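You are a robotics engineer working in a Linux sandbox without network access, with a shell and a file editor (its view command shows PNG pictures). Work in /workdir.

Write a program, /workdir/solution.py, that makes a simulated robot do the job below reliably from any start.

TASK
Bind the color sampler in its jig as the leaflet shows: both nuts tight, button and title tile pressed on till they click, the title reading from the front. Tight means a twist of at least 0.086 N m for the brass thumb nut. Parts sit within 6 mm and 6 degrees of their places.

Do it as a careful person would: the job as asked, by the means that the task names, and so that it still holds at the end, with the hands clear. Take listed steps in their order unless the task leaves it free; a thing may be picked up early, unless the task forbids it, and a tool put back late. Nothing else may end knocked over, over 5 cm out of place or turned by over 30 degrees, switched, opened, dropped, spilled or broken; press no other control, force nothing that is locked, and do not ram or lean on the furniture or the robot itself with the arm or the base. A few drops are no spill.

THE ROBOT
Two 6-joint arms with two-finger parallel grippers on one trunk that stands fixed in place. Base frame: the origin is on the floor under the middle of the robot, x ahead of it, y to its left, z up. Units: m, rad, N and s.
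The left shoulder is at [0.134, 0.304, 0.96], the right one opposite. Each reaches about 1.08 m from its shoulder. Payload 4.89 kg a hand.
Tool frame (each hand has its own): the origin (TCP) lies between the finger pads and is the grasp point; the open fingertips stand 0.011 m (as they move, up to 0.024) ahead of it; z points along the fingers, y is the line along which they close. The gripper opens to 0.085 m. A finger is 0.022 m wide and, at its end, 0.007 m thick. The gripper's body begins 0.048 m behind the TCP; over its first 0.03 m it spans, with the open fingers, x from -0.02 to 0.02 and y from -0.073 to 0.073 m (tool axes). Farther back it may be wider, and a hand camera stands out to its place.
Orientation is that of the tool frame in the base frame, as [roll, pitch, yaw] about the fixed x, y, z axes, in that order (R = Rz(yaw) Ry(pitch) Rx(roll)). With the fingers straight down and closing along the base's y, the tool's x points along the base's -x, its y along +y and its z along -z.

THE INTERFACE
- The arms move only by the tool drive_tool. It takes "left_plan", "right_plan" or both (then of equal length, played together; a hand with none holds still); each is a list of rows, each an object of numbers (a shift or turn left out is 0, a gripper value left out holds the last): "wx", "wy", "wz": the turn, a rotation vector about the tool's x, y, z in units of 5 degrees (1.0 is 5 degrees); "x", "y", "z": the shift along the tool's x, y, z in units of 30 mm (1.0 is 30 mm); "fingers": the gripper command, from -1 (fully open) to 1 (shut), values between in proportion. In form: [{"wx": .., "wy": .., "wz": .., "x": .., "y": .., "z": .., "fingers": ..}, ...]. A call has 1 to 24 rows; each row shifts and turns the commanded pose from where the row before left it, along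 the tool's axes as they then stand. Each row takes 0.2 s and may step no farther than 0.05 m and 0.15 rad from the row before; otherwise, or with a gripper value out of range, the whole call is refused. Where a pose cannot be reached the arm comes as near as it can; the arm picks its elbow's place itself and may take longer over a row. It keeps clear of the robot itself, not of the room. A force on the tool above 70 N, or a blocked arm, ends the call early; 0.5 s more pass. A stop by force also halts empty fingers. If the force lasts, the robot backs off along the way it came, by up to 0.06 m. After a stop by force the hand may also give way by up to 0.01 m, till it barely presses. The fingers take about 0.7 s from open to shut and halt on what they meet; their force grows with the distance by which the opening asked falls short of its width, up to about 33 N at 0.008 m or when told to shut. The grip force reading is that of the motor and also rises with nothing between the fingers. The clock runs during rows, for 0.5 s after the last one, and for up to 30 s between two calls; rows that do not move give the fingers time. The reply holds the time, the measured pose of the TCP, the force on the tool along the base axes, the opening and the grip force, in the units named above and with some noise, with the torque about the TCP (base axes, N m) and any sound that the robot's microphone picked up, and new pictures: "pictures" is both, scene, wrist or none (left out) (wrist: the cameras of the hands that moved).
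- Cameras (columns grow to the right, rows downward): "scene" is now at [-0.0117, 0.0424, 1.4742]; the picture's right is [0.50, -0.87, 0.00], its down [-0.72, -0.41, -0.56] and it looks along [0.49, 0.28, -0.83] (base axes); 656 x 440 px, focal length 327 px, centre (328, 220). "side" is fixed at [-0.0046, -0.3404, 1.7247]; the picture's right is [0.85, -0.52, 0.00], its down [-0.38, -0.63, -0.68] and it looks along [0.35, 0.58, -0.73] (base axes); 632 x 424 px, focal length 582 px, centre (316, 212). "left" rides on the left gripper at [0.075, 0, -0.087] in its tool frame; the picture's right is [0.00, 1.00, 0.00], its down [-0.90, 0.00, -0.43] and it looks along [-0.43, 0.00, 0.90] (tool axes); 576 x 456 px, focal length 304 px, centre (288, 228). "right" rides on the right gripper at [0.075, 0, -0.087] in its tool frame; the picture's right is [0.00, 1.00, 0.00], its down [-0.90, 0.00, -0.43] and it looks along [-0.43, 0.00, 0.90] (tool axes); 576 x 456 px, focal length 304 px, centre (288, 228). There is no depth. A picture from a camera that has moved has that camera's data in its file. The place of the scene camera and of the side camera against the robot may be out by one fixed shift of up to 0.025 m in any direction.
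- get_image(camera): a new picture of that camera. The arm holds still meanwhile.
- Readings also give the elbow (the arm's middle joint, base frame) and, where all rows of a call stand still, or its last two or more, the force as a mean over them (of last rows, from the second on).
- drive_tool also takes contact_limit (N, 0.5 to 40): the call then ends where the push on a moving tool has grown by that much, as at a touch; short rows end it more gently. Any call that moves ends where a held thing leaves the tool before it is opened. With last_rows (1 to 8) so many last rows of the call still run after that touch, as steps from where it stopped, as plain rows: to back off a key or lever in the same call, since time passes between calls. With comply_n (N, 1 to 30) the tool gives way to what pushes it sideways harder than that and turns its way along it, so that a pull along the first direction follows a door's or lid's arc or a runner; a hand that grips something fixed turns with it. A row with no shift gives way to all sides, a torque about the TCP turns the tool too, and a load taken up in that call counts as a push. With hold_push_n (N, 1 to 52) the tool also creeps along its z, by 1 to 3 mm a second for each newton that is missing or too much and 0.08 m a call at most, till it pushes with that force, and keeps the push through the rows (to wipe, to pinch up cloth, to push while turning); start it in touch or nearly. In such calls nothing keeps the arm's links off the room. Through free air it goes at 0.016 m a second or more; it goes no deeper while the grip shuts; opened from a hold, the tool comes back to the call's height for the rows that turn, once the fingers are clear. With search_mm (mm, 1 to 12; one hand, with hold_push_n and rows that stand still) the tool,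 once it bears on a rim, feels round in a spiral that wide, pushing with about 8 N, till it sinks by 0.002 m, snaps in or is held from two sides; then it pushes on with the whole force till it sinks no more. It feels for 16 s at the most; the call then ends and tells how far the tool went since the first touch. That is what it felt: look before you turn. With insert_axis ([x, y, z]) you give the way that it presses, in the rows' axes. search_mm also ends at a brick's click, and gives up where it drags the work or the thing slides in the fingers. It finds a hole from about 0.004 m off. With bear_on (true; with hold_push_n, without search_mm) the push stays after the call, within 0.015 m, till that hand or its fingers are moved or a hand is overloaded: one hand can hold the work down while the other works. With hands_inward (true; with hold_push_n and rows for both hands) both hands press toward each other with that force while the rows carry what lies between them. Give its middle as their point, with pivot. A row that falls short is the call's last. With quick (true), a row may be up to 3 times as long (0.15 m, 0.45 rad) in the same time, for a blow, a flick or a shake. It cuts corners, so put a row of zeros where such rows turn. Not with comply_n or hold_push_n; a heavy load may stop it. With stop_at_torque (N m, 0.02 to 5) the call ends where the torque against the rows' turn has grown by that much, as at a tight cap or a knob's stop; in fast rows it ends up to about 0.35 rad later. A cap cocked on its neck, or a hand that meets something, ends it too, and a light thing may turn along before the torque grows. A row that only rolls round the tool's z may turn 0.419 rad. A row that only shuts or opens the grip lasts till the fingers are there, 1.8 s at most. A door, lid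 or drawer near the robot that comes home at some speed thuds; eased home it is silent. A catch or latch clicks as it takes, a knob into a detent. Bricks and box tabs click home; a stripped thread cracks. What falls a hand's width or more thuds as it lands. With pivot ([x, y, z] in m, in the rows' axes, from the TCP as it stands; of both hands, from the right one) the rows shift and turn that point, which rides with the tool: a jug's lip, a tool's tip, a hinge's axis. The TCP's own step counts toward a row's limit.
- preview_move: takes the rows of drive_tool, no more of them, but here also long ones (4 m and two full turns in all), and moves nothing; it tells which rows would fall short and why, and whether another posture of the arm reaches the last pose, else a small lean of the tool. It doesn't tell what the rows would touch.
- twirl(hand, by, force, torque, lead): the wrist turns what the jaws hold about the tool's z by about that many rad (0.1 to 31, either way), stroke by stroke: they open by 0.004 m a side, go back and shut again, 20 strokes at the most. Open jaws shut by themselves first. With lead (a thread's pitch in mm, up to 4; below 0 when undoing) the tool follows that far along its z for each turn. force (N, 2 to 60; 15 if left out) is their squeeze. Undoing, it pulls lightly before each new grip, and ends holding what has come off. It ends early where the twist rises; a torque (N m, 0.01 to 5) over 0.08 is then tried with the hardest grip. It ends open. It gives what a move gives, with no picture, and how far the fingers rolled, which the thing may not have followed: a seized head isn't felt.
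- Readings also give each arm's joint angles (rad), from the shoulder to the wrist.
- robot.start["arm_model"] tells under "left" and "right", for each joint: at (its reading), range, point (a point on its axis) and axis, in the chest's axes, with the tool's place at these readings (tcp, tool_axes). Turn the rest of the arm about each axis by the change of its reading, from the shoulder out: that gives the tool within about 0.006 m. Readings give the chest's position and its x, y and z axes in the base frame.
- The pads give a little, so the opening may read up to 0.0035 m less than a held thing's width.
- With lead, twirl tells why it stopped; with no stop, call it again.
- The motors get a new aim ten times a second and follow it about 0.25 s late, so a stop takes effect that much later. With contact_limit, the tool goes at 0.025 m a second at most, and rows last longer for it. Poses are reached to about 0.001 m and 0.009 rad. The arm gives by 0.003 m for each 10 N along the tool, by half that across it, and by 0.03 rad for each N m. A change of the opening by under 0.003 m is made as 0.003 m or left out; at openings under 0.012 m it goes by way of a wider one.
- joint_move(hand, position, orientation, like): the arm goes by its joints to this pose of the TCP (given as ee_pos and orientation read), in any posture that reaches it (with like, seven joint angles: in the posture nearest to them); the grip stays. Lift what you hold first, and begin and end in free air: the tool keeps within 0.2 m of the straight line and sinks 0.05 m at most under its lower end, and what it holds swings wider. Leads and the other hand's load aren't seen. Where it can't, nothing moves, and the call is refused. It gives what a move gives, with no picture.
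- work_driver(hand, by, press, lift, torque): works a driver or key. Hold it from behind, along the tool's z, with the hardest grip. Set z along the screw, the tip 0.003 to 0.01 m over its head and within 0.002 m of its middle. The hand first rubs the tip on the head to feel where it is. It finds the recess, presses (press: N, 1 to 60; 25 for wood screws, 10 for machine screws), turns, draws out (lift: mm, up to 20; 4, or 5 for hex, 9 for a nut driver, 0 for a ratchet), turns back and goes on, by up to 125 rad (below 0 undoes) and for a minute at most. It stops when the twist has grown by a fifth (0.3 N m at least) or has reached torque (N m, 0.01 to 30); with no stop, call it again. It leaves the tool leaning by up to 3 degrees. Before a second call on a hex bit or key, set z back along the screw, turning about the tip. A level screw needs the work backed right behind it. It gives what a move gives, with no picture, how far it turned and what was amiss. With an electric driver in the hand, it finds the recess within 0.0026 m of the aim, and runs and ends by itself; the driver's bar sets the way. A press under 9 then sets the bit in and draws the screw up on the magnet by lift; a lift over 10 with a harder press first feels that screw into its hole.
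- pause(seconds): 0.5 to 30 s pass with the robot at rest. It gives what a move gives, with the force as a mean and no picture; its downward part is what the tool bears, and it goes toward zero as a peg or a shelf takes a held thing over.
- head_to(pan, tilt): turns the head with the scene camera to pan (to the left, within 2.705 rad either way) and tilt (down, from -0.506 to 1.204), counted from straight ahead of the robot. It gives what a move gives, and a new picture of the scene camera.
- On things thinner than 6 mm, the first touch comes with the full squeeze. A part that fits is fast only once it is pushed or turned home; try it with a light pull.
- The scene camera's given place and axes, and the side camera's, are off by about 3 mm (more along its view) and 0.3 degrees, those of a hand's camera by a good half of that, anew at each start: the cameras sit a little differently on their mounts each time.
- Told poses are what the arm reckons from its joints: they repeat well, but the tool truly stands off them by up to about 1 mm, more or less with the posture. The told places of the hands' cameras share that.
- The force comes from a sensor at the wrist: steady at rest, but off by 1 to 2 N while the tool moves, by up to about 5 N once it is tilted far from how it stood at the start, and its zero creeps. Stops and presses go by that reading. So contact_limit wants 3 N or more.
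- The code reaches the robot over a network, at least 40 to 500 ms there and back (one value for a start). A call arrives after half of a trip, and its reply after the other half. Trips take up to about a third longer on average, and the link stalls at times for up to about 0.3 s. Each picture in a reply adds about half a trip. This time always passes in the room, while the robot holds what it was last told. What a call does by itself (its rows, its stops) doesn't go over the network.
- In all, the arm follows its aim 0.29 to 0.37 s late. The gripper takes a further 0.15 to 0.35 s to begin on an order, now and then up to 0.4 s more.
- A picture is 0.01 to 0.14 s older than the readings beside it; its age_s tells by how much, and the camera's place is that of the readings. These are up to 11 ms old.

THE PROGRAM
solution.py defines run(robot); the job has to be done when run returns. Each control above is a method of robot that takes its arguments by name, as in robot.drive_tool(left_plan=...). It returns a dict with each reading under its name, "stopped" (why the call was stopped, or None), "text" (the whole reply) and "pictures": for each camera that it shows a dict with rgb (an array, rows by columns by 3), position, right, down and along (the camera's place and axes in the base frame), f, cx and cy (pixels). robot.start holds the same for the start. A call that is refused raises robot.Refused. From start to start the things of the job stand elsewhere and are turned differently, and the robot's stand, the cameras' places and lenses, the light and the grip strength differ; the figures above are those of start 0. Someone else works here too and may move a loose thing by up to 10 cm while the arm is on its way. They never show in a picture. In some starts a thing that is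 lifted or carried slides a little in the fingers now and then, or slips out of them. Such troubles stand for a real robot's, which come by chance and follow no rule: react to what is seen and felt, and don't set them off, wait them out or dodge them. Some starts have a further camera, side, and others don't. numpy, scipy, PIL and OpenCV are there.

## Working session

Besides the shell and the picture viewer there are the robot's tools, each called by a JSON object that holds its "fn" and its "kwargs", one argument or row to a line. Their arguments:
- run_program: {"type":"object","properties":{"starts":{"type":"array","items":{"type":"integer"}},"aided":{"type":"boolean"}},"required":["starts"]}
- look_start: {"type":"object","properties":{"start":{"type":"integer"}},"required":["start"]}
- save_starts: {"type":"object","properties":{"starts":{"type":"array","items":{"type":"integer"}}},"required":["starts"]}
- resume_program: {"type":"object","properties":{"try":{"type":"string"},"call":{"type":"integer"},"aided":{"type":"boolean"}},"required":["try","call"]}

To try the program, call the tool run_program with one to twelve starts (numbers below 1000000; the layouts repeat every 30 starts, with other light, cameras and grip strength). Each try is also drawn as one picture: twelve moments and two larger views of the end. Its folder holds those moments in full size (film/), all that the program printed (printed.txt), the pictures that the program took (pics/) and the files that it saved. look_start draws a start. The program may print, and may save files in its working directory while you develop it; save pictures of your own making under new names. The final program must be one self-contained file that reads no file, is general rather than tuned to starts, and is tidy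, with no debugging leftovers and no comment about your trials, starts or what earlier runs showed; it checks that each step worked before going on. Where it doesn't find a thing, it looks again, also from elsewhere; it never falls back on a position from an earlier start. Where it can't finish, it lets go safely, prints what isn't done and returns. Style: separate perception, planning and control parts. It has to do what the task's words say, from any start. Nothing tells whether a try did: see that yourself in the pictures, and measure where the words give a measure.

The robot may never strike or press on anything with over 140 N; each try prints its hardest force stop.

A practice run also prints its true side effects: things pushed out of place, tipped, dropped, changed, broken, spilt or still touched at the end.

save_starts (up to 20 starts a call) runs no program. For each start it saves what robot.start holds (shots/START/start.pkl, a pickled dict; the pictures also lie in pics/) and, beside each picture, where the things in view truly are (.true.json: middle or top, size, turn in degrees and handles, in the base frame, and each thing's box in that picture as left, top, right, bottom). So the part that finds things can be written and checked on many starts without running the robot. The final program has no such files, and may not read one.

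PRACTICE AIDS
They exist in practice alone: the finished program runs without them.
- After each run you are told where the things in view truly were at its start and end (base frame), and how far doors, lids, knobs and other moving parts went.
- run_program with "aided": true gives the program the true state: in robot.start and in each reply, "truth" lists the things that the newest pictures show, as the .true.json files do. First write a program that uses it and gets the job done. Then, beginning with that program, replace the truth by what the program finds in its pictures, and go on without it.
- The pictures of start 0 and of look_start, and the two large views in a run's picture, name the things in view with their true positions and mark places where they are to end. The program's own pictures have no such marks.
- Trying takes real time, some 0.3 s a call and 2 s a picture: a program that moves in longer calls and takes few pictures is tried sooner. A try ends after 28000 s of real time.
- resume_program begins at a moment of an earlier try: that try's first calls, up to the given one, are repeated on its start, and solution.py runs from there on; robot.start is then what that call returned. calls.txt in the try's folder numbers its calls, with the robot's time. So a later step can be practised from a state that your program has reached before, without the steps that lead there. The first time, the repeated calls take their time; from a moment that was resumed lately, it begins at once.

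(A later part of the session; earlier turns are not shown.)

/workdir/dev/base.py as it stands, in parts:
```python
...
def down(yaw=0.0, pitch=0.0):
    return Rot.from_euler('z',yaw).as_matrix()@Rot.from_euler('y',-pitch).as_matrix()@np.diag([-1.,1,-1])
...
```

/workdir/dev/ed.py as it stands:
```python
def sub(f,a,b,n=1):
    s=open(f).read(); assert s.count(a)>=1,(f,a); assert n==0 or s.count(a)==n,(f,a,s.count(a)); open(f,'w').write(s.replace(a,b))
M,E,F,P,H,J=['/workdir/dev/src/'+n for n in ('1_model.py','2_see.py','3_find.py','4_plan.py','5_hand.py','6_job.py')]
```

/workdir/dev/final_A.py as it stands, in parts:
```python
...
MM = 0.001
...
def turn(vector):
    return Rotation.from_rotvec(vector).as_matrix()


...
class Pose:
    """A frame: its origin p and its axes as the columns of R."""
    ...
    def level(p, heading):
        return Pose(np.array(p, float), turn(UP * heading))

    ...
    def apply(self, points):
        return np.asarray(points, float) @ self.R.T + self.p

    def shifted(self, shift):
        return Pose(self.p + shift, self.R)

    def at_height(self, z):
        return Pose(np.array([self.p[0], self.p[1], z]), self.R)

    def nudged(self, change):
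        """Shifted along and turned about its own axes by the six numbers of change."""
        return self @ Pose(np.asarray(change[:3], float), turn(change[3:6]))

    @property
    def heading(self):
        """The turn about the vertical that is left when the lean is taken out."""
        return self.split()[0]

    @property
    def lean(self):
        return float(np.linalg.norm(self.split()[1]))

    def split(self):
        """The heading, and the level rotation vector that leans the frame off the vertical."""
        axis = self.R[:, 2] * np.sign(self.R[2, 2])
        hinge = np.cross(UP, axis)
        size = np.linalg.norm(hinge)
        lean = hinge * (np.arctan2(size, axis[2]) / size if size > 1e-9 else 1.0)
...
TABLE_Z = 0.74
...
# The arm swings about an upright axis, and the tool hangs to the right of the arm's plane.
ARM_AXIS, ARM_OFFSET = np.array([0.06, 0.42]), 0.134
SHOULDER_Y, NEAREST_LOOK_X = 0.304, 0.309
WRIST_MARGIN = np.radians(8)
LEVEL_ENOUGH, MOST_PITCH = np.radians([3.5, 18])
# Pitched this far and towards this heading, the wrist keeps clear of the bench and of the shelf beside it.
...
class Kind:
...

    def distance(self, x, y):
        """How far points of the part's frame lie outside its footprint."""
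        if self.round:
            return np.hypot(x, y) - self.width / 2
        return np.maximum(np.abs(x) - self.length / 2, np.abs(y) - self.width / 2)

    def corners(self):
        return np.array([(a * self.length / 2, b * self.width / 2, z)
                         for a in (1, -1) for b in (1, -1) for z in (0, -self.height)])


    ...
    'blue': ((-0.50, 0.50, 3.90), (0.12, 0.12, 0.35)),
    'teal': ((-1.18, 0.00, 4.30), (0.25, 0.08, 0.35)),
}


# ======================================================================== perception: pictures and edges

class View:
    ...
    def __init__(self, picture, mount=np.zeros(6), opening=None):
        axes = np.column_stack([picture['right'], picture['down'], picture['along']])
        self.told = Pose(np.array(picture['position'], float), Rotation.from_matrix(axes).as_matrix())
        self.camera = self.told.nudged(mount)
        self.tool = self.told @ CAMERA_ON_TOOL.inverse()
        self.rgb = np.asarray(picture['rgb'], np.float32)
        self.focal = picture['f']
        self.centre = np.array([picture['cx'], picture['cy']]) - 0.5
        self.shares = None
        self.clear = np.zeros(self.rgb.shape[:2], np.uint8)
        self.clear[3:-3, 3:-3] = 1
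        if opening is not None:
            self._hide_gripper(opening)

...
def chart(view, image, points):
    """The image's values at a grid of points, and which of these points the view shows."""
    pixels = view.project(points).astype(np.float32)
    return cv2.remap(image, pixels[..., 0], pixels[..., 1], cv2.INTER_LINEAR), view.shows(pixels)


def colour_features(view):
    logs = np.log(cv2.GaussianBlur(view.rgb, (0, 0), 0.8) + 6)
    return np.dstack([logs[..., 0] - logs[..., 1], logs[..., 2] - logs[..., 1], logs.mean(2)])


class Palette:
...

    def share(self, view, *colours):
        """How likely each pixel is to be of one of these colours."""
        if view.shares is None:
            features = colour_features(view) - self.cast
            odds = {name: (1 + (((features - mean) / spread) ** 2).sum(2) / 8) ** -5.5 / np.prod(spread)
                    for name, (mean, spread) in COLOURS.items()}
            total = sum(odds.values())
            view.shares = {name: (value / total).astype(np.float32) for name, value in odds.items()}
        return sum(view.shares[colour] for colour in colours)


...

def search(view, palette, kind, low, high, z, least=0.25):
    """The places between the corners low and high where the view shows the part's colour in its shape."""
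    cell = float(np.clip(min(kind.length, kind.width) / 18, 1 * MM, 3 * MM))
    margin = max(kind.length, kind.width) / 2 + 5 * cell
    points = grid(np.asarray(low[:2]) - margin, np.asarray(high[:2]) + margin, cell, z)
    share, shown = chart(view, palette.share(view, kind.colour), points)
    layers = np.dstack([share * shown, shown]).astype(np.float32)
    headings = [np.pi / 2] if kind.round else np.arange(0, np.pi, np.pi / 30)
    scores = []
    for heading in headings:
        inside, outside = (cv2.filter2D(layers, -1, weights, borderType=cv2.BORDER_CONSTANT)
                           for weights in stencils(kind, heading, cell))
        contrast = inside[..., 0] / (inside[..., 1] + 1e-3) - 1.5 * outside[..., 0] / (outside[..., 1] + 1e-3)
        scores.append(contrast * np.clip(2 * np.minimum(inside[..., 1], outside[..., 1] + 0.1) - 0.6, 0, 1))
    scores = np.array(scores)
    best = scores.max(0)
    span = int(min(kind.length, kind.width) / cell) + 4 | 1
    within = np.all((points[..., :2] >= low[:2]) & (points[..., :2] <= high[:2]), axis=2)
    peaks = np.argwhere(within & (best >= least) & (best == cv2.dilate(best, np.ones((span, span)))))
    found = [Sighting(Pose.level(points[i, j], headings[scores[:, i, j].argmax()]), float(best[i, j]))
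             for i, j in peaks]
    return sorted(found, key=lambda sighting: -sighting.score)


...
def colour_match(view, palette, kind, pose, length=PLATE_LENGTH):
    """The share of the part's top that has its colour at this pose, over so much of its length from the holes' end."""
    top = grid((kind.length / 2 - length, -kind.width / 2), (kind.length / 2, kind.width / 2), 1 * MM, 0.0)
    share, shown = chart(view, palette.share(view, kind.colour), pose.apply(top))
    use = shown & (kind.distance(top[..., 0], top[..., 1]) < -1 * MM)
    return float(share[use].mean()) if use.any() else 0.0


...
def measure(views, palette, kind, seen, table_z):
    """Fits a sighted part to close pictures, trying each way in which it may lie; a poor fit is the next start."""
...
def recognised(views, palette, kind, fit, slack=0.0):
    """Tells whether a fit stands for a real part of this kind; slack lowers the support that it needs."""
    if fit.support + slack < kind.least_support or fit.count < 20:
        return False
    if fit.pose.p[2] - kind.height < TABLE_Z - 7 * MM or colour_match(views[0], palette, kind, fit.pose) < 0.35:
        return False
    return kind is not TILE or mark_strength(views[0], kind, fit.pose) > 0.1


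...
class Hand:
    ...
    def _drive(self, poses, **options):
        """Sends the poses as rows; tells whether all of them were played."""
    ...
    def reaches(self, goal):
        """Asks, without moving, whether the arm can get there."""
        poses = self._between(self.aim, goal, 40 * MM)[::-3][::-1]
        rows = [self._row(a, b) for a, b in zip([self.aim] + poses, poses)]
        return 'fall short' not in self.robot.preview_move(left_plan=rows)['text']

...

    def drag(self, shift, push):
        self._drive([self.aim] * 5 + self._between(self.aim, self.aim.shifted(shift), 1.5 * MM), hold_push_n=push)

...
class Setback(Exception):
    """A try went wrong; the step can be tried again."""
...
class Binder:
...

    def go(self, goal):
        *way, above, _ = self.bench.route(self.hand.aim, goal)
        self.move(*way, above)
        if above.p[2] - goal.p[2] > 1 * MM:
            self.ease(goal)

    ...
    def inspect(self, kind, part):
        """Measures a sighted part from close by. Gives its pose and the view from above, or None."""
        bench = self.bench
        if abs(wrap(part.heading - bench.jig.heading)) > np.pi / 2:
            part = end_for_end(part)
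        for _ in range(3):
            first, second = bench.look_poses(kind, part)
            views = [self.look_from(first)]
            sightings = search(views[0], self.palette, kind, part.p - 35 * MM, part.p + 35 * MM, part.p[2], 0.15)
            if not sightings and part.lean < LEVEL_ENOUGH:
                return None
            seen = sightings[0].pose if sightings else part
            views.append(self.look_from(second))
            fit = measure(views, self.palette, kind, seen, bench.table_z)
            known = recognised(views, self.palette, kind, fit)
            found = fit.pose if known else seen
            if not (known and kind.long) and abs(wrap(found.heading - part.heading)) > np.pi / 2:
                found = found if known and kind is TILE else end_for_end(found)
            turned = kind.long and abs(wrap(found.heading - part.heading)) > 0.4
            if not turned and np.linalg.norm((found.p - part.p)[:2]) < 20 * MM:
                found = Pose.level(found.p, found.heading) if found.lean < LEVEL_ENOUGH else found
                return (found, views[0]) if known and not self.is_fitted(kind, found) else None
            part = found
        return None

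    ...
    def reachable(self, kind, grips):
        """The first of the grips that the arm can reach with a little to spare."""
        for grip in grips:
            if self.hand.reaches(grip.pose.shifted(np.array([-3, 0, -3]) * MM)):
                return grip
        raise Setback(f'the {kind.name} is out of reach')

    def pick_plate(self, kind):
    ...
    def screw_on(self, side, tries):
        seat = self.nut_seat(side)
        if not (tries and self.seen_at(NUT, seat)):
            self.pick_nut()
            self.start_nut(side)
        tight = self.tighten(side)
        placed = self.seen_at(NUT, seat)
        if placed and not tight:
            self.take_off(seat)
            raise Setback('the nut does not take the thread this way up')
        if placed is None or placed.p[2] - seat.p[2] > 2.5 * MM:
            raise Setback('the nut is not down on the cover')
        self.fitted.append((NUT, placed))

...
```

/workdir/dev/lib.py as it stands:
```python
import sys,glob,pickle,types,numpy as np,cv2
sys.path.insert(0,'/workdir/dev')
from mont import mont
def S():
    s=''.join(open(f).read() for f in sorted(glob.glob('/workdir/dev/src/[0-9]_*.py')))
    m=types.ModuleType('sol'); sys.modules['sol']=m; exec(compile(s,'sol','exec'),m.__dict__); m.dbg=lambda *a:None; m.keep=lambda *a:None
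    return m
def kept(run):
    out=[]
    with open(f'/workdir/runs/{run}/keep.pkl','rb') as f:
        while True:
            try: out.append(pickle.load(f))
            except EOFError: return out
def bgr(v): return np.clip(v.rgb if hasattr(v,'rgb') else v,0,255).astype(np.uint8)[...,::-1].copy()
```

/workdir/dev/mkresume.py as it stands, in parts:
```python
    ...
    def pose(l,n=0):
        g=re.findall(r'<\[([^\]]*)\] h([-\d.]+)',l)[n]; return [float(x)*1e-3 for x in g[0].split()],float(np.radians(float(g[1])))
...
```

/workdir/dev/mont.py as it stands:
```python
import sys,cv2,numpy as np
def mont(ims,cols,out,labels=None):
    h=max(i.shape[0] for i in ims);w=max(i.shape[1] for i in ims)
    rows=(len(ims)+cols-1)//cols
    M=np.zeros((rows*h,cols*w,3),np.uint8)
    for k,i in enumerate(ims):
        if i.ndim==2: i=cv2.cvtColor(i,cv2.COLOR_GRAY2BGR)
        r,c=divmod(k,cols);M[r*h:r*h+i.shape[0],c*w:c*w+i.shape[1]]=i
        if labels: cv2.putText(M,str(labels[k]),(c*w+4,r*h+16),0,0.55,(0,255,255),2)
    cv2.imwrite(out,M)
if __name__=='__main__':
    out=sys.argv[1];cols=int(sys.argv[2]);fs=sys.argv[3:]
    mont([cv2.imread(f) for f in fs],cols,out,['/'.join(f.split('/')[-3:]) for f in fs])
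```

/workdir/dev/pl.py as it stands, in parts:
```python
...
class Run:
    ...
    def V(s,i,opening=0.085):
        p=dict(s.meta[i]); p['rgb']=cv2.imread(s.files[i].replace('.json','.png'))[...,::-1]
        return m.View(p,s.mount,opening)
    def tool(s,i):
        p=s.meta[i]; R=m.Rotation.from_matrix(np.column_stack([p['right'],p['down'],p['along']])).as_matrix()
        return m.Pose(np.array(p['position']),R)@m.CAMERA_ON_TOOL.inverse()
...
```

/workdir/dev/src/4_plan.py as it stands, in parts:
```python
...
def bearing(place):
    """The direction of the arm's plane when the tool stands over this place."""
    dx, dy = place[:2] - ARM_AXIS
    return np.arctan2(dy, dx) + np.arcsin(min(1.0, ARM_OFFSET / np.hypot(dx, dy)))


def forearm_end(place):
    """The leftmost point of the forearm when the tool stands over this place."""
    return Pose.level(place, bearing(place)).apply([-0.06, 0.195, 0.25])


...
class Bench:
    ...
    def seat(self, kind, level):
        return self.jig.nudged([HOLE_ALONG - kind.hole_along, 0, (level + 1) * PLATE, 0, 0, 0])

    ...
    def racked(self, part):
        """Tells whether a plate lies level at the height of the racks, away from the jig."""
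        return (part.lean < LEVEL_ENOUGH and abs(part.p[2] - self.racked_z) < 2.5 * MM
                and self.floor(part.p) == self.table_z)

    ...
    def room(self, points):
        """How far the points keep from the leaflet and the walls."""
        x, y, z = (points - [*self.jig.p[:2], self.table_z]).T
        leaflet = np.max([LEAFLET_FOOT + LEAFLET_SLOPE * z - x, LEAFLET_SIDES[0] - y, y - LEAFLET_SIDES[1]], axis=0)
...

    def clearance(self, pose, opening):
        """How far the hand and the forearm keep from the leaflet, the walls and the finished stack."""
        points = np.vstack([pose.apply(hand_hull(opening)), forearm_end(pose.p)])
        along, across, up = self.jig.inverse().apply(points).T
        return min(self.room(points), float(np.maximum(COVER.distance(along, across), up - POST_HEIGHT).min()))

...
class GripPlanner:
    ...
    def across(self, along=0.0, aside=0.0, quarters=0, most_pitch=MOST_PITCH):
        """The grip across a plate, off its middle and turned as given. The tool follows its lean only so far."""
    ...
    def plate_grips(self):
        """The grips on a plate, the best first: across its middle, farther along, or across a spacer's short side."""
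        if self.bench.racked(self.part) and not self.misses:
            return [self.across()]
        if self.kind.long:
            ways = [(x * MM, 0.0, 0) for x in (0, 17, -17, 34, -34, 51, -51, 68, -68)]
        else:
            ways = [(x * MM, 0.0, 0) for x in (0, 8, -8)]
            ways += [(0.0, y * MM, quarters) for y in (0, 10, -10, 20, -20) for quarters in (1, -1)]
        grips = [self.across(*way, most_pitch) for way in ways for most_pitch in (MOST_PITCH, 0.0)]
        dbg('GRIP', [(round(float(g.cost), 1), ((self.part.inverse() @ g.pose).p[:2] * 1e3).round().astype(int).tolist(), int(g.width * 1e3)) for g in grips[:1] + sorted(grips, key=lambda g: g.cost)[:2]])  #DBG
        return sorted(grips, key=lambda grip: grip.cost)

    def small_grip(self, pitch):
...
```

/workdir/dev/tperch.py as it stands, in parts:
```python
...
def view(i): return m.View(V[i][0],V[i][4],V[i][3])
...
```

```bash
cd /workdir/dev; cp -r src src_A; cat > /tmp/e.py <<'E'
import sys; sys.path.insert(0,'/workdir/dev')
from ed import *
# colour: cream and wood are searched under warmer and cooler light too
sub(M,"""    'teal': ((-1.18, 0.00, 4.30), (0.25, 0.08, 0.35)),
}
""","""    'teal': ((-1.18, 0.00, 4.30), (0.25, 0.08, 0.35)),
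}
# A shadow under lamps of two hues shifts the colours by about this much, which can make cream and wood look alike.
WARMER, PALE_COLOURS = np.array([0.07, -0.09, 0.0]), ('cream', 'wood')
""")
sub(E,"        self.shares = None\n","        self.shares = {}\n")
sub(F,'''    def share(self, view, *colours):
        """How likely each pixel is to be of one of these colours."""
        if view.shares is None:
            features = colour_features(view) - self.cast
''','''    def share(self, view, *colours, warmth=0):
        """How likely each pixel is to be of one of these colours, in a light so much warmer than the bench's."""
        if warmth not in view.shares:
            features = colour_features(view) - self.cast - warmth * WARMER
''')
sub(F,'''            view.shares = {name: (value / total).astype(np.float32) for name, value in odds.items()}
        return sum(view.shares[colour] for colour in colours)''','''            view.shares[warmth] = {name: (value / total).astype(np.float32) for name, value in odds.items()}
        return sum(view.shares[warmth][colour] for colour in colours)''')
sub(F,'''    share, shown = chart(view, palette.share(view, kind.colour), points)
    layers = np.dstack([share * shown, shown]).astype(np.float32)
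''','''    warmths = (0, 1, -1) if kind.colour in PALE_COLOURS else (0,)
    shares, shown = chart(view, np.dstack([palette.share(view, kind.colour, warmth=w) for w in warmths]), points)
    layers = np.dstack([np.atleast_3d(shares) * shown[..., None], shown]).astype(np.float32)
''')
sub(F,'''        contrast = inside[..., 0] / (inside[..., 1] + 1e-3) - 1.5 * outside[..., 0] / (outside[..., 1] + 1e-3)
        scores.append(contrast * np.clip(2 * np.minimum(inside[..., 1], outside[..., 1] + 0.1) - 0.6, 0, 1))
''','''        contrast = inside[..., :-1] / (inside[..., -1:] + 1e-3) - 1.5 * outside[..., :-1] / (outside[..., -1:] + 1e-3)
        in_sight = np.minimum(inside[..., -1], outside[..., -1] + 0.1)
        scores.append(contrast.max(2) * np.clip(2 * in_sight - 0.6, 0, 1))
''')
sub(F,'''    if fit.support + slack < kind.least_support or fit.count < 20:
        return False
    if fit.pose.p[2] - kind.height < TABLE_Z - 7 * MM or colour_match(views[0], palette, kind, fit.pose) < 0.35:
        return False
''','''    sunk = fit.pose.apply(kind.corners())[:, 2].min() < TABLE_Z - 7 * MM
    if fit.support + slack < kind.least_support or fit.count < 20 or sunk:
        return False
    told_by_shape = kind.colour in PALE_COLOURS and fit.support > 0.78
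    if not told_by_shape and colour_match(views[0], palette, kind, fit.pose) < 0.35:
        return False
''')
# the forearm and the wall
sub(P,'''def forearm_end(place):
    """The leftmost point of the forearm when the tool stands over this place."""
    return Pose.level(place, bearing(place)).apply([-0.06, 0.195, 0.25])
''','''def forearm_end(pose):
    """The leftmost point of the forearm when the tool is at this pose."""
    wrist = pose.apply([0, 0, -WRIST_BEHIND])
    return Pose.level(wrist, bearing(wrist)).apply(FOREARM_END)
''')
sub(M,"ARM_AXIS, ARM_OFFSET = np.array([0.06, 0.42]), 0.134\n","ARM_AXIS, ARM_OFFSET = np.array([0.06, 0.42]), 0.134\nWRIST_BEHIND, FOREARM_END = 0.242, (-0.06, 0.195, 0.0)\n")
sub(P,"forearm_end(pose.p)])","forearm_end(pose)])")
sub(P,'''    def clearance(self, pose, opening):''','''    def forearm_room(self, pose):
        return self.room(forearm_end(pose)[None])

    def clearance(self, pose, opening):''')
sub(P,'''        if self.bench.racked(self.part) and not self.misses:
            return [self.across()]
''','''        if self.bench.racked(self.part) and not self.misses:
            yield self.across()
''')
sub(P,"        return sorted(grips, key=lambda grip: grip.cost)\n","        yield from sorted(grips, key=lambda grip: grip.cost)\n")
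sub(J,'''    def go(self, goal):
''','''    def go(self, goal):
        if self.bench.forearm_room(goal) < 2 * MM:
            raise Setback('the wall leaves the arm no room')
''')
sub(J,'''        for grip in grips:
            if self.hand.reaches(grip.pose.shifted(np.array([-3, 0, -3]) * MM)):
                return grip
''','''        for grip in grips:
            beyond = grip.pose.shifted(np.array([-3, 0, -3]) * MM)
            if self.bench.forearm_room(grip.pose) > 5 * MM and self.hand.reaches(beyond):
                return grip
''')
sub(J,"placed.p[2] - seat.p[2] > 2.5 * MM:\n            raise Setback('the nut is not","placed.p[2] - seat.p[2] > 3.5 * MM:\n            raise Setback('the nut is not")
sub(H,'''    def drag(self, shift, push):''','''    def scrub(self, stroke, push):
        """Goes to and fro by the stroke about where it stands while it pushes down."""
        shares = np.interp(np.arange(22), [2, 4, 10, 16, 19], [0, 1, -1, 1, 0])
        self._drive([self.aim.shifted(share * stroke) for share in shares], hold_push_n=push)

    def drag(self, shift, push):''')
E
python3 /tmp/e.py; cat build.py; cat src/only1.py src/leaner.py
```

```text
import sys,glob,os
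os.chdir('/workdir/dev/src')
args=sys.argv[1:]; final='final' in args; args=[a for a in args if a!='final']
parts=sorted(glob.glob('[0-9]_*.py'))
s=''.join(open(f).read() for f in parts+args)
if final: s=''.join(l for l in s.splitlines(True) if '#DBG' not in l)
open('/workdir/solution.py','w').write(s); compile(s,'solution.py','exec'); print(len(s.splitlines()),'lines')
def ONLY(b, steps):  #DBG
    def special(tries):  #DBG
        y = b.bench.jig.p[1]; b.survey()  #DBG
        cand = [(max(abs(s.pose.p[0] - 0.45) - (0.0 if k.colour == 'red' else -0.01), 0), k) for k in (STACK[2], STACK[4], STACK[8]) for s in b.sightings(k)[:1]]  #DBG
        b.stack(max(cand, key=lambda c: c[0])[1], 0, 0)  #DBG
    def small(k):  #DBG
        def f(tries):  #DBG
            b.pick(k); b.watch_load(); b.put_back(); b.rise()  #DBG
        return f  #DBG
    return [steps[0], ('special', special), steps[2]]  #DBG


def ONLY(b, steps):
    def lean(tries):
        b.survey()
        for kind in (STACK[2], STACK[4]):
            part, view = b.locate(kind)
            if leans(part):
                b.pick(kind)
                print('picked', kind.name, part, b.load.origin)
                b.put_back()
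                b.rise()
    return steps[:1] + [('lean', lean)]
```

```bash
cd /workdir/dev; cat > tb2.py <<'E'
import re,glob,numpy as np
from lib import *
m=S(); K={k.name:k for k in m.STACK+[m.NUT,m.BUTTON,m.TILE]}
n=0; low=[]
for f in sorted(glob.glob('/workdir/runs/0[123]*/log.txt')):
    if int(f.split('/')[3][:3])<18: continue
    t=open(f).read()
    for mm in re.finditer(r'^(INSPECT|SEEN high|SEEN) ([a-z ]+?) (?:[\d.]+ )?Fit\(pose=<\[\s*([-\d.]+)\s+([-\d.]+)\s+([-\d.]+)\s*\] h([-\d.]+) lean\[\s*([-\d.]+)\s+([-\d.]+)\s*\]>, support=([\d.]+), count=(\d+)\) (True|False)',t,re.M):
        k=K[mm[2]]; p=np.array(list(map(float,mm.group(3,4,5))))/1e3
        pose=m.Pose(p,m.turn(np.radians([float(mm[7]),float(mm[8]),0]))@m.turn(m.UP*np.radians(float(mm[6]))))
        z=pose.apply(k.corners())[:,2].min(); n+=1
        if mm[11]=='True' and z<.7365: print('LOW',f.split('/')[3],mm[1],k.name,pose,mm[9][:4],round(z*1e3,1))
        if mm[11]=='False' and k.colour=='cream' and float(mm[9])>.7: print('HIGH',f.split('/')[3],mm[1],k.name,pose,mm[9][:4],mm[10],round(z*1e3,1))
print(n)
E
python3 tb2.py
```

```text
HIGH 025_start119 SEEN high spacer <[489.71 382.72 761.  ] h90.46 lean[-1.26 -3.35]> 0.70 192 756.0
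HIGH 025_start119 SEEN high spacer <[490.03 382.8  772.74] h90.15 lean[-5.98 -0.36]> 0.70 188 768.3
LOW 025_start119 INSPECT spacer <[465.84 382.29 731.15] h90.16 lean[4.18 3.24]> 0.65 725.7
LOW 025_start119 INSPECT spacer <[465.94 379.34 728.34] h90.49 lean[4.34 3.35]> 0.66 722.8
LOW 025_start119 INSPECT spacer <[481.95 385.33 739.22] h91.09 lean[17.89  0.81]> 0.70 732.4
LOW 025_start119 INSPECT spacer <[464.95 380.92 730.1 ] h90.38 lean[5.29 1.97]> 0.64 725.0
LOW 025_start120 SEEN high blue leaf <[480.64 443.18 778.06] h93.03 lean[-88.85  -5.09]> 0.71 697.9
HIGH 025_start120 SEEN spacer <[489.36 432.49 755.56] h90.07 lean[-0.59 -0.37]> 0.71 190 752.2
HIGH 025_start120 SEEN high spacer <[489.44 432.89 756.27] h90.14 lean[-6.46  0.06]> 0.73 198 751.9
HIGH 026_start119 SEEN high spacer <[491.28 397.8  764.25] h88.43 lean[76.1  -0.57]> 0.70 122 751.3
HIGH 026_start120 SEEN high spacer <[494.06 449.18 767.06] h90.49 lean[68.87 -0.58]> 0.73 122 754.3
HIGH 026_start120 SEEN high spacer <[485.78 461.47 800.72] h-92.69 lean[68.29  3.52]> 0.70 122 785.9
HIGH 026_start126 SEEN high spacer <[491.92 384.19 757.71] h89.96 lean[1.11 0.9 ]> 0.70 187 754.0
HIGH 026_start126 SEEN spacer <[492.05 384.01 757.78] h89.97 lean[-0.09  0.27]> 0.70 189 754.6
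HIGH 026_start126 SEEN high spacer <[492.03 384.03 757.35] h89.74 lean[3.93 1.84]> 0.71 186 752.6
HIGH 026_start126 SEEN spacer <[491.83 383.99 757.48] h89.87 lean[-0.04  0.78]> 0.70 189 754.1
HIGH 026_start127 SEEN high spacer <[492.36 395.03 770.33] h-90.08 lean[89.56  1.02]> 0.70 122 757.9
HIGH 026_start127 SEEN high spacer <[480.63 394.99 745.13] h89.80 lean[89.01  0.64]> 0.79 123 732.8
HIGH 026_start127 SEEN high spacer <[486.41 394.58 750.02] h94.06 lean[88.76  2.34]> 0.70 123 736.7
HIGH 026_start127 INSPECT title tile <[467.65 191.78 757.  ] h177.49 lean[0. 0.]> 0.70 448 749.0
LOW 026_start137 SEEN high spacer <[488.66 346.13 747.33] h-95.28 lean[89.07  2.07]> 0.76 732.0
HIGH 026_start137 SEEN high spacer <[489.   334.58 773.66] h90.30 lean[-5.46 -2.95]> 0.74 192 768.1
HIGH 028_start110 SEEN high spacer <[488.67 431.06 755.75] h90.07 lean[-4.38 -2.21]> 0.70 194 750.7
HIGH 028_start110 SEEN high spacer <[488.7  441.43 762.09] h-84.64 lean[80.47  0.32]> 0.70 123 747.2
HIGH 028_start110 SEEN spacer <[488.72 430.89 767.12] h90.37 lean[-1.66  0.84]> 0.71 189 763.3
HIGH 028_start110 SEEN high spacer <[488.37 431.   767.  ] h90.17 lean[-9.43 -1.26]> 0.73 191 761.5
HIGH 028_start110 SEEN high spacer <[496.16 444.06 758.95] h89.89 lean[89.24 -0.23]> 0.88 98 746.9
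HIGH 028_start120 SEEN high spacer <[489.33 431.94 756.09] h89.80 lean[-7.45 -0.04]> 0.71 197 751.5
LOW 028_start121 SEEN high spacer <[436.97 313.05 740.79] h95.90 lean[  0.2  -74.35]> 0.98 711.0
HIGH 028_start121 SEEN high spacer <[524.69 396.61 797.27] h79.95 lean[ 0.08 73.56]> 0.98 123 767.0
HIGH 028_start126 SEEN high spacer <[490.91 398.06 765.12] h103.56 lean[71.1  -6.97]> 0.71 122 744.4
HIGH 028_start126 SEEN high spacer <[521.16 378.74 824.62] h95.83 lean[-0.18 74.8 ]> 1.0 122 794.8
HIGH 028_start126 SEEN high spacer <[487.77 395.92 770.28] h-96.27 lean[89.32 -0.77]> 0.71 146 755.4
HIGH 028_start137 SEEN high spacer <[486.39 350.92 767.29] h99.00 lean[69.61 -4.89]> 0.70 123 749.2
HIGH 028_start137 SEEN high spacer <[488.91 334.53 772.92] h90.78 lean[ 4.03 -1.38]> 0.70 184 768.4
LOW 028_start137 INSPECT spacer <[483.4  372.05 741.25] h-85.45 lean[-84.59   3.11]> 0.76 725.8
HIGH 028_start137 SEEN high spacer <[484.18 350.86 768.64] h103.57 lean[67.92 -6.75]> 0.70 122 748.1
3230
```

```bash
cd /workdir/dev; sed -i "s/^models=.*/models={'old':((-0.03,-0.14,4.90),(0.05,0.05,0.35))}/" tcr2.py; time (python3 tcr2.py 0 > /tmp/c0.txt 2>&1 &  python3 tcr2.py 1 > /tmp/c1.txt 2>&1; wait); cat /tmp/c0.txt /tmp/c1.txt | sed 's/_start/ /; s/| old//' | cut -c1-170
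```

```text
018 60  jig 0.90 sp 5 0.83 f[0.53, 0.43, 0.41] t[0.91]
027 65  jig 0.89 sp 5 0.90 f[0.56, 0.54, 0.52] t[0.9]
018 67  jig 0.89 sp 5 0.62 f[0.6, 0.55, 0.54] t[0.97]
018 74  jig 0.90 sp 4 0.91 f[0.54, 0.5, 0.49] t[0.98]
027 77  jig 0.87 sp 8 0.91 f[0.7, 0.61, 0.57] t[0.95]
018 79  jig 0.79 sp 5 0.49 f[0.73, 0.7, 0.62] t[0.96]
020 101  jig 0.88 sp 6 0.92 f[0.68, 0.6, 0.57] t[0.99]
020 103  jig 0.86 sp 5 0.88 f[0.62, 0.53, 0.53] t[0.98]
028 110  jig 0.87 sp 5 0.89 f[0.62, 0.56, 0.55] t[0.97]
020 112  jig 0.88 sp 6 0.91 f[0.53, 0.5, 0.48] t[0.92]
020 93  jig 0.90 sp 5 0.92 f[0.56, 0.55, 0.55] t[0.95]
020 98  jig 0.89 sp 5 0.91 f[0.49, 0.48, 0.48] t[0.91]
022 114  jig 0.88 sp 5 0.94 f[0.64, 0.62, 0.59] t[0.99]
022 116  jig 0.91 sp 6 0.93 f[0.52, 0.47, 0.46] t[0.99]
023 118  jig 0.89 sp 5 0.91 f[0.56, 0.56, 0.49] t[0.96]
028 120  jig 0.89 sp 5 0.93 f[0.61, 0.56, 0.52] t[0.92]
027 125  jig 0.88 sp 6 0.92 f[0.54, 0.46, 0.43] t[0.94]
026 127  jig 0.90 sp 5 0.84 f[0.59, 0.59, 0.58] t[0.99]
023 134  jig 0.89 sp 5 0.91 f[0.54, 0.45, 0.44] t[0.98]
028 137  jig 0.89 sp 5 0.94 f[0.55, 0.45, 0.43] t[0.96]
027 35  jig 0.90 sp 8 0.88 f[0.64, 0.59, 0.56] t[0.98]
027 47  jig 0.89 sp 5 0.94 f[0.54, 0.41, 0.41] t[0.95]
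033 155  jig 0.90 sp 5 0.91 f[0.57, 0.56, 0.5] t[0.98]
033 157  jig 0.91 sp 5 0.93 f[0.64, 0.53, 0.45] t[0.98]
033 162  jig 0.91 sp 5 0.93 f[0.56, 0.49, 0.44] t[0.98]
033 166  jig 0.91 sp 5 0.88 f[0.61, 0.59, 0.57] t[0.98]
033 170  jig 0.89 sp 5 0.93 f[0.61, 0.56, 0.53] t[0.97]
033 178  jig 0.90 sp 5 0.93 f[0.55, 0.51, 0.44] t[0.97]
018 61  jig 0.90 sp 4 0.93 f[0.54, 0.49, 0.48] t[0.97]
027 66  jig 0.90 sp 6 0.92 f[0.6, 0.58, 0.52] t[0.98]
018 70  jig 0.90 sp 5 0.75 f[0.53, 0.45, 0.43] t[0.94]
018 76  jig 0.89 sp 4 0.94 f[0.51, 0.5, 0.44] t[0.98]
018 78  jig 0.89 sp 5 0.76 f[0.52, 0.48, 0.44] t[0.97]
018 83  jig 0.89 sp 5 0.70 f[0.53, 0.51, 0.48] t[0.96]
020 102  jig 0.91 sp 5 0.92 f[0.53, 0.49, 0.48] t[0.99]
020 105  jig 0.89 sp 5 0.93 f[0.56, 0.42, 0.41] t[0.99]
020 111  jig 0.90 sp 6 0.92 f[0.55, 0.54, 0.5] t[0.98]
020 92  jig 0.90 sp 5 0.90 f[0.65, 0.58, 0.58] t[0.99]
020 94  jig 0.90 sp 6 0.92 f[0.63, 0.55, 0.45] t[0.96]
020 99  jig 0.86 sp 5 0.87 f[0.71, 0.69, 0.64] t[0.9]
024 115  jig 0.88 sp 6 0.89 f[0.62, 0.6, 0.58] t[0.88]
023 117  jig 0.87 sp 6 0.89 f[0.7, 0.69, 0.56] t[0.96]
026 119  jig 0.89 sp 5 0.95 f[0.53, 0.52, 0.41] t[0.96]
028 121  jig 0.89 sp 5 0.91 f[0.55, 0.54, 0.51] t[0.99]
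028 126  jig 0.90 sp 5 0.93 f[0.58, 0.55, 0.49] t[0.99]
023 130  jig 0.89 sp 5 0.93 f[0.53, 0.51, 0.51] t[0.97]
023 136  jig 0.89 sp 7 0.92 f[0.65, 0.65, 0.64] t[0.91]
027 107  jig 0.89 sp 5 0.90 f[0.6, 0.53, 0.51] t[0.98]
027 36  jig 0.88 sp 5 0.91 f[0.58, 0.57, 0.49] t[0.99]
033 151  jig 0.90 sp 5 0.94 f[0.55, 0.5, 0.48] t[0.98]
033 156  jig 0.87 sp 5 0.90 f[0.57, 0.56, 0.56] t[0.99]
033 160  jig 0.90 sp 5 0.93 f[0.55, 0.5, 0.44] t[0.94]
033 164  jig 0.90 sp 6 0.91 f[0.55, 0.51, 0.47] t[0.96]
033 167  jig 0.89 sp 5 0.88 f[0.61, 0.55, 0.53] t[0.97]
033 177  jig 0.89 sp 6 0.90 f[0.59, 0.57, 0.52] t[0.97]
real	8m31.985s
user	16m29.479s
sys	0m3.909s
```

```bash
cd /workdir/dev; python3 - <<'E'
s=open('tb2.py').read()
i=s.index("        if mm[11]=='True'")
s=s[:i]+'''        if mm[11]=='True' and pose.lean>.6: print('STEEP',f.split('/')[3],mm[1],k.name,pose,mm[9][:4],mm[10],round(z*1e3,1))
        if mm[11]=='False' and k.colour=='cream' and float(mm[9])>=k.least_support and pose.lean<1 and z>.733 and mm[1]=='INSPECT': print('REJ',f.split('/')[3],mm[1],k.name,pose,mm[9][:4],mm[10],round(z*1e3,1))
        if mm[11]=='True' and k is m.SPACER and pose.lean<.1: low.append((mm[1],float(mm[9])))
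for t in ('INSPECT','SEEN'): print(t,np.percentile([b for a,b in low if a==t],[0,1,5,25,50]).round(2))
'''
open('tb2.py','w').write(s)
E
python3 tb2.py
```

```text
STEEP 024_start119 INSPECT spacer <[440.94 314.34 761.36] h90.54 lean[  1.81 -40.55]> 1.0 153 740.0
STEEP 024_start119 INSPECT spacer <[441.23 313.71 759.93] h90.42 lean[  0.7  -39.67]> 1.0 153 739.0
STEEP 025_start119 INSPECT spacer <[460.96 150.58 757.92] h-2.09 lean[38.45 -2.21]> 0.67 153 737.4
STEEP 025_start120 SEEN high blue leaf <[480.64 443.18 778.06] h93.03 lean[-88.85  -5.09]> 0.71 416 697.9
STEEP 025_start125 INSPECT spacer <[445.41 333.7  764.28] h89.74 lean[  0.23 -52.31]> 1.0 152 739.4
STEEP 026_start119 INSPECT spacer <[441.46 329.39 760.38] h89.73 lean[  0.23 -40.18]> 1.0 153 739.3
STEEP 026_start120 SEEN high spacer <[480.81 432.56 786.75] h88.78 lean[ 1.08 55.68]> 0.97 151 761.1
STEEP 026_start120 INSPECT spacer <[480.82 432.55 786.98] h88.74 lean[ 1.41 55.59]> 0.97 146 761.3
STEEP 026_start120 INSPECT spacer <[443.61 365.24 761.47] h87.82 lean[  0.56 -42.23]> 1.0 125 739.4
STEEP 026_start120 INSPECT spacer <[443.51 365.16 761.77] h88.17 lean[  1.04 -42.48]> 1.0 143 739.5
STEEP 026_start121 INSPECT spacer <[445.29 323.24 762.12] h89.85 lean[  0.52 -46.76]> 0.96 124 738.8
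STEEP 026_start127 INSPECT spacer <[474.33 429.96 748.98] h90.02 lean[-35.17  -0.27]> 0.95 112 739.5
REJ 026_start127 INSPECT title tile <[467.65 191.78 757.  ] h177.49 lean[0. 0.]> 0.70 448 749.0
STEEP 026_start137 SEEN high spacer <[488.66 346.13 747.33] h-95.28 lean[89.07  2.07]> 0.76 122 732.0
STEEP 028_start110 SEEN high spacer <[496.53 422.82 752.29] h92.98 lean[81.73  4.54]> 0.80 122 739.9
STEEP 028_start110 SEEN high spacer <[472.74 444.07 757.48] h-70.91 lean[89.1   0.28]> 0.65 124 736.7
STEEP 028_start110 SEEN high spacer <[489.08 443.84 757.89] h89.52 lean[89.22 -0.2 ]> 0.93 98 745.7
STEEP 028_start121 SEEN high spacer <[436.97 313.05 740.79] h95.90 lean[  0.2  -74.35]> 0.98 122 711.0
STEEP 028_start121 INSPECT spacer <[445.11 339.87 764.3 ] h90.94 lean[  0.99 -52.64]> 0.97 151 739.4
STEEP 028_start126 INSPECT spacer <[446.91 336.07 759.51] h89.97 lean[  0.54 -36.86]> 1.0 124 739.6
STEEP 028_start126 INSPECT spacer <[447.07 335.89 758.94] h89.85 lean[  0.27 -36.78]> 1.0 154 739.1
STEEP 028_start137 INSPECT spacer <[483.4  372.05 741.25] h-85.45 lean[-84.59   3.11]> 0.76 135 725.8
STEEP 028_start137 INSPECT spacer <[485.32 381.35 748.62] h90.00 lean[-35.95  -0.12]> 0.93 153 739.1
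STEEP 028_start137 INSPECT spacer <[492.34 389.99 754.29] h81.78 lean[ 79.72 -10.78]> 0.80 107 741.7
INSPECT [0.64 0.66 0.84 0.95 0.97]
SEEN [0.67 0.74 0.82 0.9  0.93]
```

```bash
cd /workdir/dev; cat > /tmp/e.py <<'E'
import sys; sys.path.insert(0,'/workdir/dev')
from ed import *
sub(M,"""# A shadow under lamps of two hues shifts the colours by about this much, which can make cream and wood look alike.
WARMER, PALE_COLOURS = np.array([0.07, -0.09, 0.0]), ('cream', 'wood')
""","""# Under lamps of two hues, the hand's shadow shifts the colours by about this much, one way or the other.
WARMER = np.array([0.07, -0.09, 0.0])
""")
sub(M,'''    def distance(self, x, y):
''','''    @property
    def warmths(self):
        """The lights in which to try its colour from close by; in a warm shadow cream looks like wood."""
        return (0, 1, -1) if self.colour == 'cream' else (0,)

    def distance(self, x, y):
''')
sub(M,"LEVEL_ENOUGH, MOST_PITCH = np.radians([3.5, 18])","LEVEL_ENOUGH, MOST_PITCH, EDGE_ON = np.radians([3.5, 18, 62])")
sub(F,"def search(view, palette, kind, low, high, z, least=0.25):","def search(view, palette, kind, low, high, z, least=0.25, warmths=(0,)):")
sub(F,"    warmths = (0, 1, -1) if kind.colour in PALE_COLOURS else (0,)\n","")
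sub(F,'''    if fit.support + slack < kind.least_support or fit.count < 20 or sunk:
        return False
    told_by_shape = kind.colour in PALE_COLOURS and fit.support > 0.78
    if not told_by_shape and colour_match(views[0], palette, kind, fit.pose) < 0.35:
        return False
''','''    if fit.support + slack < kind.least_support or fit.count < 20 or sunk or fit.pose.lean > EDGE_ON:
        return False
    if colour_match(views[0], palette, kind, fit.pose) < 0.35:
        return False
''')
sub(F,'''    share, shown = chart(view, palette.share(view, kind.colour), pose.apply(top))
    use = shown''','''    likeliest = np.max([palette.share(view, kind.colour, warmth=w) for w in kind.warmths], axis=0)
    share, shown = chart(view, likeliest, pose.apply(top))
    use = shown''')
sub(J,'''            sightings = search(views[0], self.palette, kind, part.p - 35 * MM, part.p + 35 * MM, part.p[2], 0.15)
''','''            low, high = part.p - 35 * MM, part.p + 35 * MM
            sightings = search(views[0], self.palette, kind, low, high, part.p[2], 0.15, kind.warmths)
''')
E
python3 /tmp/e.py; cat > ta.py <<'E'
from pl import *
import os
def insp(r,i,kind,z):
    vs=[r.V(i),r.V(i+1)]; p=r.tool(i+1).p*[1,1,0]+[0,0,z]
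    out=[]
    for w in ((0,),kind.warmths):
        s=m.search(vs[0],r.pal,kind,p-.035,p+.035,z,.15,w); out.append([(round(x.score,2),round(np.linalg.norm(x.pose.p-p)*1e3)) for x in s[:2]])
    if not s: print(i,'none'); return
    fit=m.measure(vs,r.pal,kind,s[0].pose,r.bench.table_z)
    print(i,out,fit.pose,round(fit.support,2),round(m.colour_match(vs[0],r.pal,kind,fit.pose),2),m.recognised(vs,r.pal,kind,fit))
r=Run('033_start156')
for i in (91,99,110): insp(r,i,m.SPACER,.7565)
insp(r,110,m.TILE,.748)
for n in ('018_start79','020_start99','023_start117','027_start77','033_start170'):
    r=Run(n); print(n); c=0
    for i in range(9,len(r.meta)-1):
        t,u=r.tool(i),r.tool(i+1)
        if abs(u.p[0]-.36)<.012 and abs(u.p[2]-.837)<.003 and abs(u.p[1]-r.jig.p[1])<.14 and abs(np.linalg.norm(t.p-u.p)-.06)<.004 and abs(u.heading-np.pi/2)<.3 and c<5:
            c+=1; insp(r,i,m.SPACER,.7565)
E
python3 ta.py
```

```text
91 [[(0.28, 1), (0.26, 23)], [(0.95, 0), (0.35, 37)]] <[354.76 363.45 757.63] h84.57 lean[ 2.09 -1.19]> 0.95 0.97 True
99 [[(0.33, 1), (0.29, 21)], [(0.96, 0), (0.37, 38)]] <[354.71 363.61 757.73] h84.73 lean[ 1.91 -1.7 ]> 0.95 0.98 True
110 [[(0.38, 9)], [(0.47, 17)]] <[442.65 157.99 751.03] h43.53 lean[ 8.16 -9.48]> 0.6 0.9 False
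110 [[(0.63, 15)], [(0.91, 14)]] <[450.28 156.24 748.5 ] h-46.70 lean[0. 0.]> 0.94 0.93 True
018_start79
15 [[(0.96, 2)], [(0.96, 2)]] <[361.58 355.74 757.45] h91.80 lean[ 1.17 -0.9 ]> 0.97 0.98 True
32 [[(0.89, 1)], [(0.89, 1)]] <[359.8  471.02 757.82] h89.81 lean[-0.91  1.09]> 0.96 0.91 True
47 [[(0.95, 0)], [(0.95, 0)]] <[359.5  305.87 757.25] h90.24 lean[ 2.17 -0.59]> 0.98 0.97 True
61 [[(0.78, 0)], [(0.78, 0)]] <[359.5  525.95 757.52] h90.04 lean[ 0.86 -0.49]> 0.95 0.89 True
76 [[(0.93, 0)], [(0.93, 0)]] <[357.35 417.85 757.38] h93.04 lean[ 0.75 -0.63]> 0.97 0.97 True
020_start99
17 [[(0.93, 1)], [(0.93, 1)]] <[359.64 310.47 756.46] h90.32 lean[ 0.89 -0.73]> 1.0 0.97 True
32 [[(0.92, 1)], [(0.94, 1)]] <[359.38 420.62 757.45] h90.12 lean[ 0.47 -0.25]> 0.99 0.97 True
47 [[(0.93, 3)], [(0.93, 2)]] <[360.53 353.95 756.75] h84.43 lean[ 1.04 -0.25]> 0.99 0.98 True
73 [[(0.93, 0)], [(0.93, 0)]] <[356.47 250.01 756.79] h89.87 lean[ 1.95 -0.64]> 0.99 0.97 True
88 [[(0.85, 0)], [(0.85, 0)]] <[361.2  478.36 757.5 ] h84.16 lean[-0.45 -0.06]> 0.98 0.86 True
023_start117
17 [[(0.94, 1)], [(0.94, 1)]] <[364.57 323.69 757.63] h93.58 lean[ 1.72 -0.62]> 0.93 0.96 True
32 [[(0.93, 1)], [(0.93, 1)]] <[360.19 209.   757.56] h90.08 lean[ 3.14 -0.56]> 0.92 0.95 True
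59 [[(0.91, 1)], [(0.91, 1)]] <[360.11 374.19 758.05] h90.36 lean[ 1.66 -1.14]> 0.92 0.93 True
75 [[(0.94, 1)], [(0.94, 1)]] <[357.1  261.2  757.63] h93.61 lean[2.38 0.26]> 0.93 0.96 True
91 [[(0.92, 2)], [(0.92, 2)]] <[360.03 154.32 757.82] h90.06 lean[ 1.87 -0.21]> 0.94 0.95 True
027_start77
033_start170
16 [[(0.89, 0)], [(0.89, 0)]] <[366.81 371.   756.59] h86.57 lean[ 0.89 -0.68]> 0.97 0.91 True
31 [[(0.83, 1)], [(0.83, 1)]] <[360.89 420.05 756.99] h89.96 lean[ 1.39 -0.28]> 0.96 0.83 True
45 [[(0.92, 2)], [(0.92, 2)]] <[356.08 316.8  757.5 ] h89.42 lean[ 1.09 -1.  ]> 0.98 0.92 True
59 [[(0.82, 2)], [(0.82, 2)]] <[360.82 475.27 757.36] h89.86 lean[0.15 0.24]> 0.98 0.82 True
73 [[(0.95, 1)], [(0.95, 1)]] <[364.85 243.49 756.7 ] h98.71 lean[ 1.7  -0.17]> 0.98 0.96 True
```

```bash
cd /workdir/dev; python3 - <<'E'
s=open('tb2.py').read()
i=s.index("        if mm[11]=='True'")
s=s[:i]+'''        if k is m.SPACER and mm[1]=='INSPECT' and .55<float(mm[9])<.85 and pose.lean<1.08 and z>.733: print(f.split('/')[3],pose,mm[9][:4],mm[10],mm[11],'|',t[mm.end():mm.end()+1500].count('HELD'))
'''
open('tb3.py','w').write(s)
E
python3 tb3.py
```

```text
018_start74 <[355.51 257.04 757.21] h91.63 lean[ 2.56 -0.57]> 0.80 186 True | 1
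018_start74 <[361.55 377.71 756.68] h89.74 lean[ 2.46 -0.93]> 0.74 185 True | 1
018_start74 <[355.72 313.63 756.43] h93.66 lean[ 0.05 -1.28]> 0.75 189 True | 1
018_start74 <[356.73 257.35 756.6 ] h90.94 lean[ 2.6 -0.6]> 0.80 186 True | 1
018_start74 <[355.24 314.41 756.18] h92.72 lean[ 1.74 -0.75]> 0.74 187 True | 1
018_start74 <[363.26 196.71 757.02] h83.84 lean[ 3.49 -1.28]> 0.79 186 True | 1
018_start74 <[484.03 384.56 784.75] h88.88 lean[-1.92 -0.6 ]> 0.56 186 False | 0
018_start74 <[483.33 384.17 785.42] h88.81 lean[-0.08 -0.3 ]> 0.58 185 False | 0
018_start74 <[483.98 384.36 784.47] h89.65 lean[-2.14 -1.82]> 0.58 164 False | 0
018_start74 <[482.7  384.43 785.54] h88.90 lean[ 0.03 -0.31]> 0.55 189 False | 0
018_start74 <[483.02 384.46 785.05] h88.85 lean[-2.04 -0.43]> 0.56 182 False | 0
018_start74 <[484.28 383.86 784.81] h89.10 lean[-1.8  -0.68]> 0.59 183 False | 0
018_start74 <[484.08 384.29 785.24] h88.96 lean[-0.49 -0.68]> 0.57 186 False | 0
018_start74 <[483.28 384.47 785.63] h88.80 lean[0.67 0.  ]> 0.61 186 False | 0
018_start74 <[483.92 384.55 785.48] h89.16 lean[ 0.59 -0.84]> 0.60 140 False | 0
018_start74 <[490.45 383.87 785.01] h89.08 lean[ 0.12 -0.64]> 0.78 187 True | 1
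019_start66 <[358.92 315.79 756.81] h90.22 lean[ 2.38 -0.5 ]> 0.82 188 True | 1
023_start121 <[359.81 438.25 756.87] h94.18 lean[ 1.76 -0.39]> 0.84 186 True | 1
024_start121 <[439.04 357.11 764.47] h90.30 lean[ 2.73 -1.43]> 0.78 185 True | 0
024_start121 <[438.25 358.64 764.35] h87.98 lean[ 2.23 -0.6 ]> 0.78 186 True | 0
024_start125 <[442.06 354.24 764.48] h90.12 lean[ 1.68 -0.53]> 0.77 185 True | 0
024_start125 <[446.27 354.26 762.64] h86.33 lean[-3.36 -0.05]> 0.65 192 True | 0
024_start125 <[431.53 144.58 758.52] h34.02 lean[22.73 15.74]> 0.55 155 False | 0
024_start125 <[431.22 143.47 752.39] h32.39 lean[19.69 19.33]> 0.58 155 False | 0
024_start125 <[441.25 355.44 769.76] h88.41 lean[ -7.84 -30.53]> 0.55 155 False | 0
024_start125 <[431.73 144.38 756.29] h33.97 lean[21.6 15.1]> 0.60 155 False | 0
024_start125 <[429.35 142.55 758.45] h34.21 lean[22.2  17.07]> 0.56 156 False | 0
024_start125 <[430.35 146.22 761.11] h34.31 lean[18.96 13.22]> 0.64 155 True | 0
024_start125 <[431.73 143.82 760.92] h34.36 lean[25.93 17.18]> 0.57 154 False | 0
024_start125 <[446.41 354.06 763.51] h86.28 lean[-0.75 -0.38]> 0.69 190 True | 0
024_start125 <[446.41 353.96 762.52] h86.35 lean[-1.34 -0.07]> 0.66 193 True | 0
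025_start119 <[482.48 390.89 747.27] h90.84 lean[5.51 1.09]> 0.60 186 False | 0
025_start119 <[460.96 150.58 757.92] h-2.09 lean[38.45 -2.21]> 0.67 153 True | 0
025_start119 <[483.38 394.12 799.68] h91.38 lean[-7.75 -0.44]> 0.62 181 False | 0
025_start119 <[482.98 394.2  800.72] h91.34 lean[-1.51 -0.14]> 0.60 182 False | 0
025_start119 <[490.42 382.22 781.72] h91.20 lean[-4.89 -3.8 ]> 0.60 187 False | 0
025_start119 <[475.89 388.77 791.39] h90.19 lean[-4.    2.32]> 0.57 189 False | 0
025_start119 <[461.03 151.2  757.43] h-2.62 lean[36.74 -4.5 ]> 0.61 152 False | 0
025_start119 <[436.66 746.1  745.27] h90.62 lean[ 2.4  15.94]> 0.56 160 False | 0
025_start119 <[458.12 147.83 766.4 ] h-3.00 lean[49.04 -3.4 ]> 0.57 151 False | 0
025_start119 <[482.17 394.31 800.73] h90.98 lean[-3.05  0.38]> 0.60 182 False | 0
025_start119 <[483.42 394.02 800.07] h91.25 lean[-4.15 -0.2 ]> 0.64 180 True | 1
025_start119 <[483.79 379.66 776.89] h89.74 lean[21.38  2.16]> 0.60 150 False | 0
025_start119 <[482.9  393.68 799.62] h91.25 lean[-4.53 -0.54]> 0.61 183 False | 0
025_start119 <[480.87 383.63 739.57] h90.49 lean[6.36 1.39]> 0.61 155 False | 0
025_start119 <[461.12 150.9  754.87] h-2.80 lean[35.34 -6.46]> 0.58 152 False | 0
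025_start119 <[461.06 150.94 757.71] h-2.56 lean[37.71 -4.91]> 0.62 152 False | 0
026_start121 <[359.92 438.11 756.61] h94.22 lean[ 0.91 -0.57]> 0.84 190 True | 1
026_start121 <[463.7  430.93 749.41] h105.24 lean[-25.52  -0.91]> 0.78 193 True | 0
028_start110 <[396.05 667.2  745.32] h92.71 lean[1.3  0.28]> 0.83 190 True | 0
```

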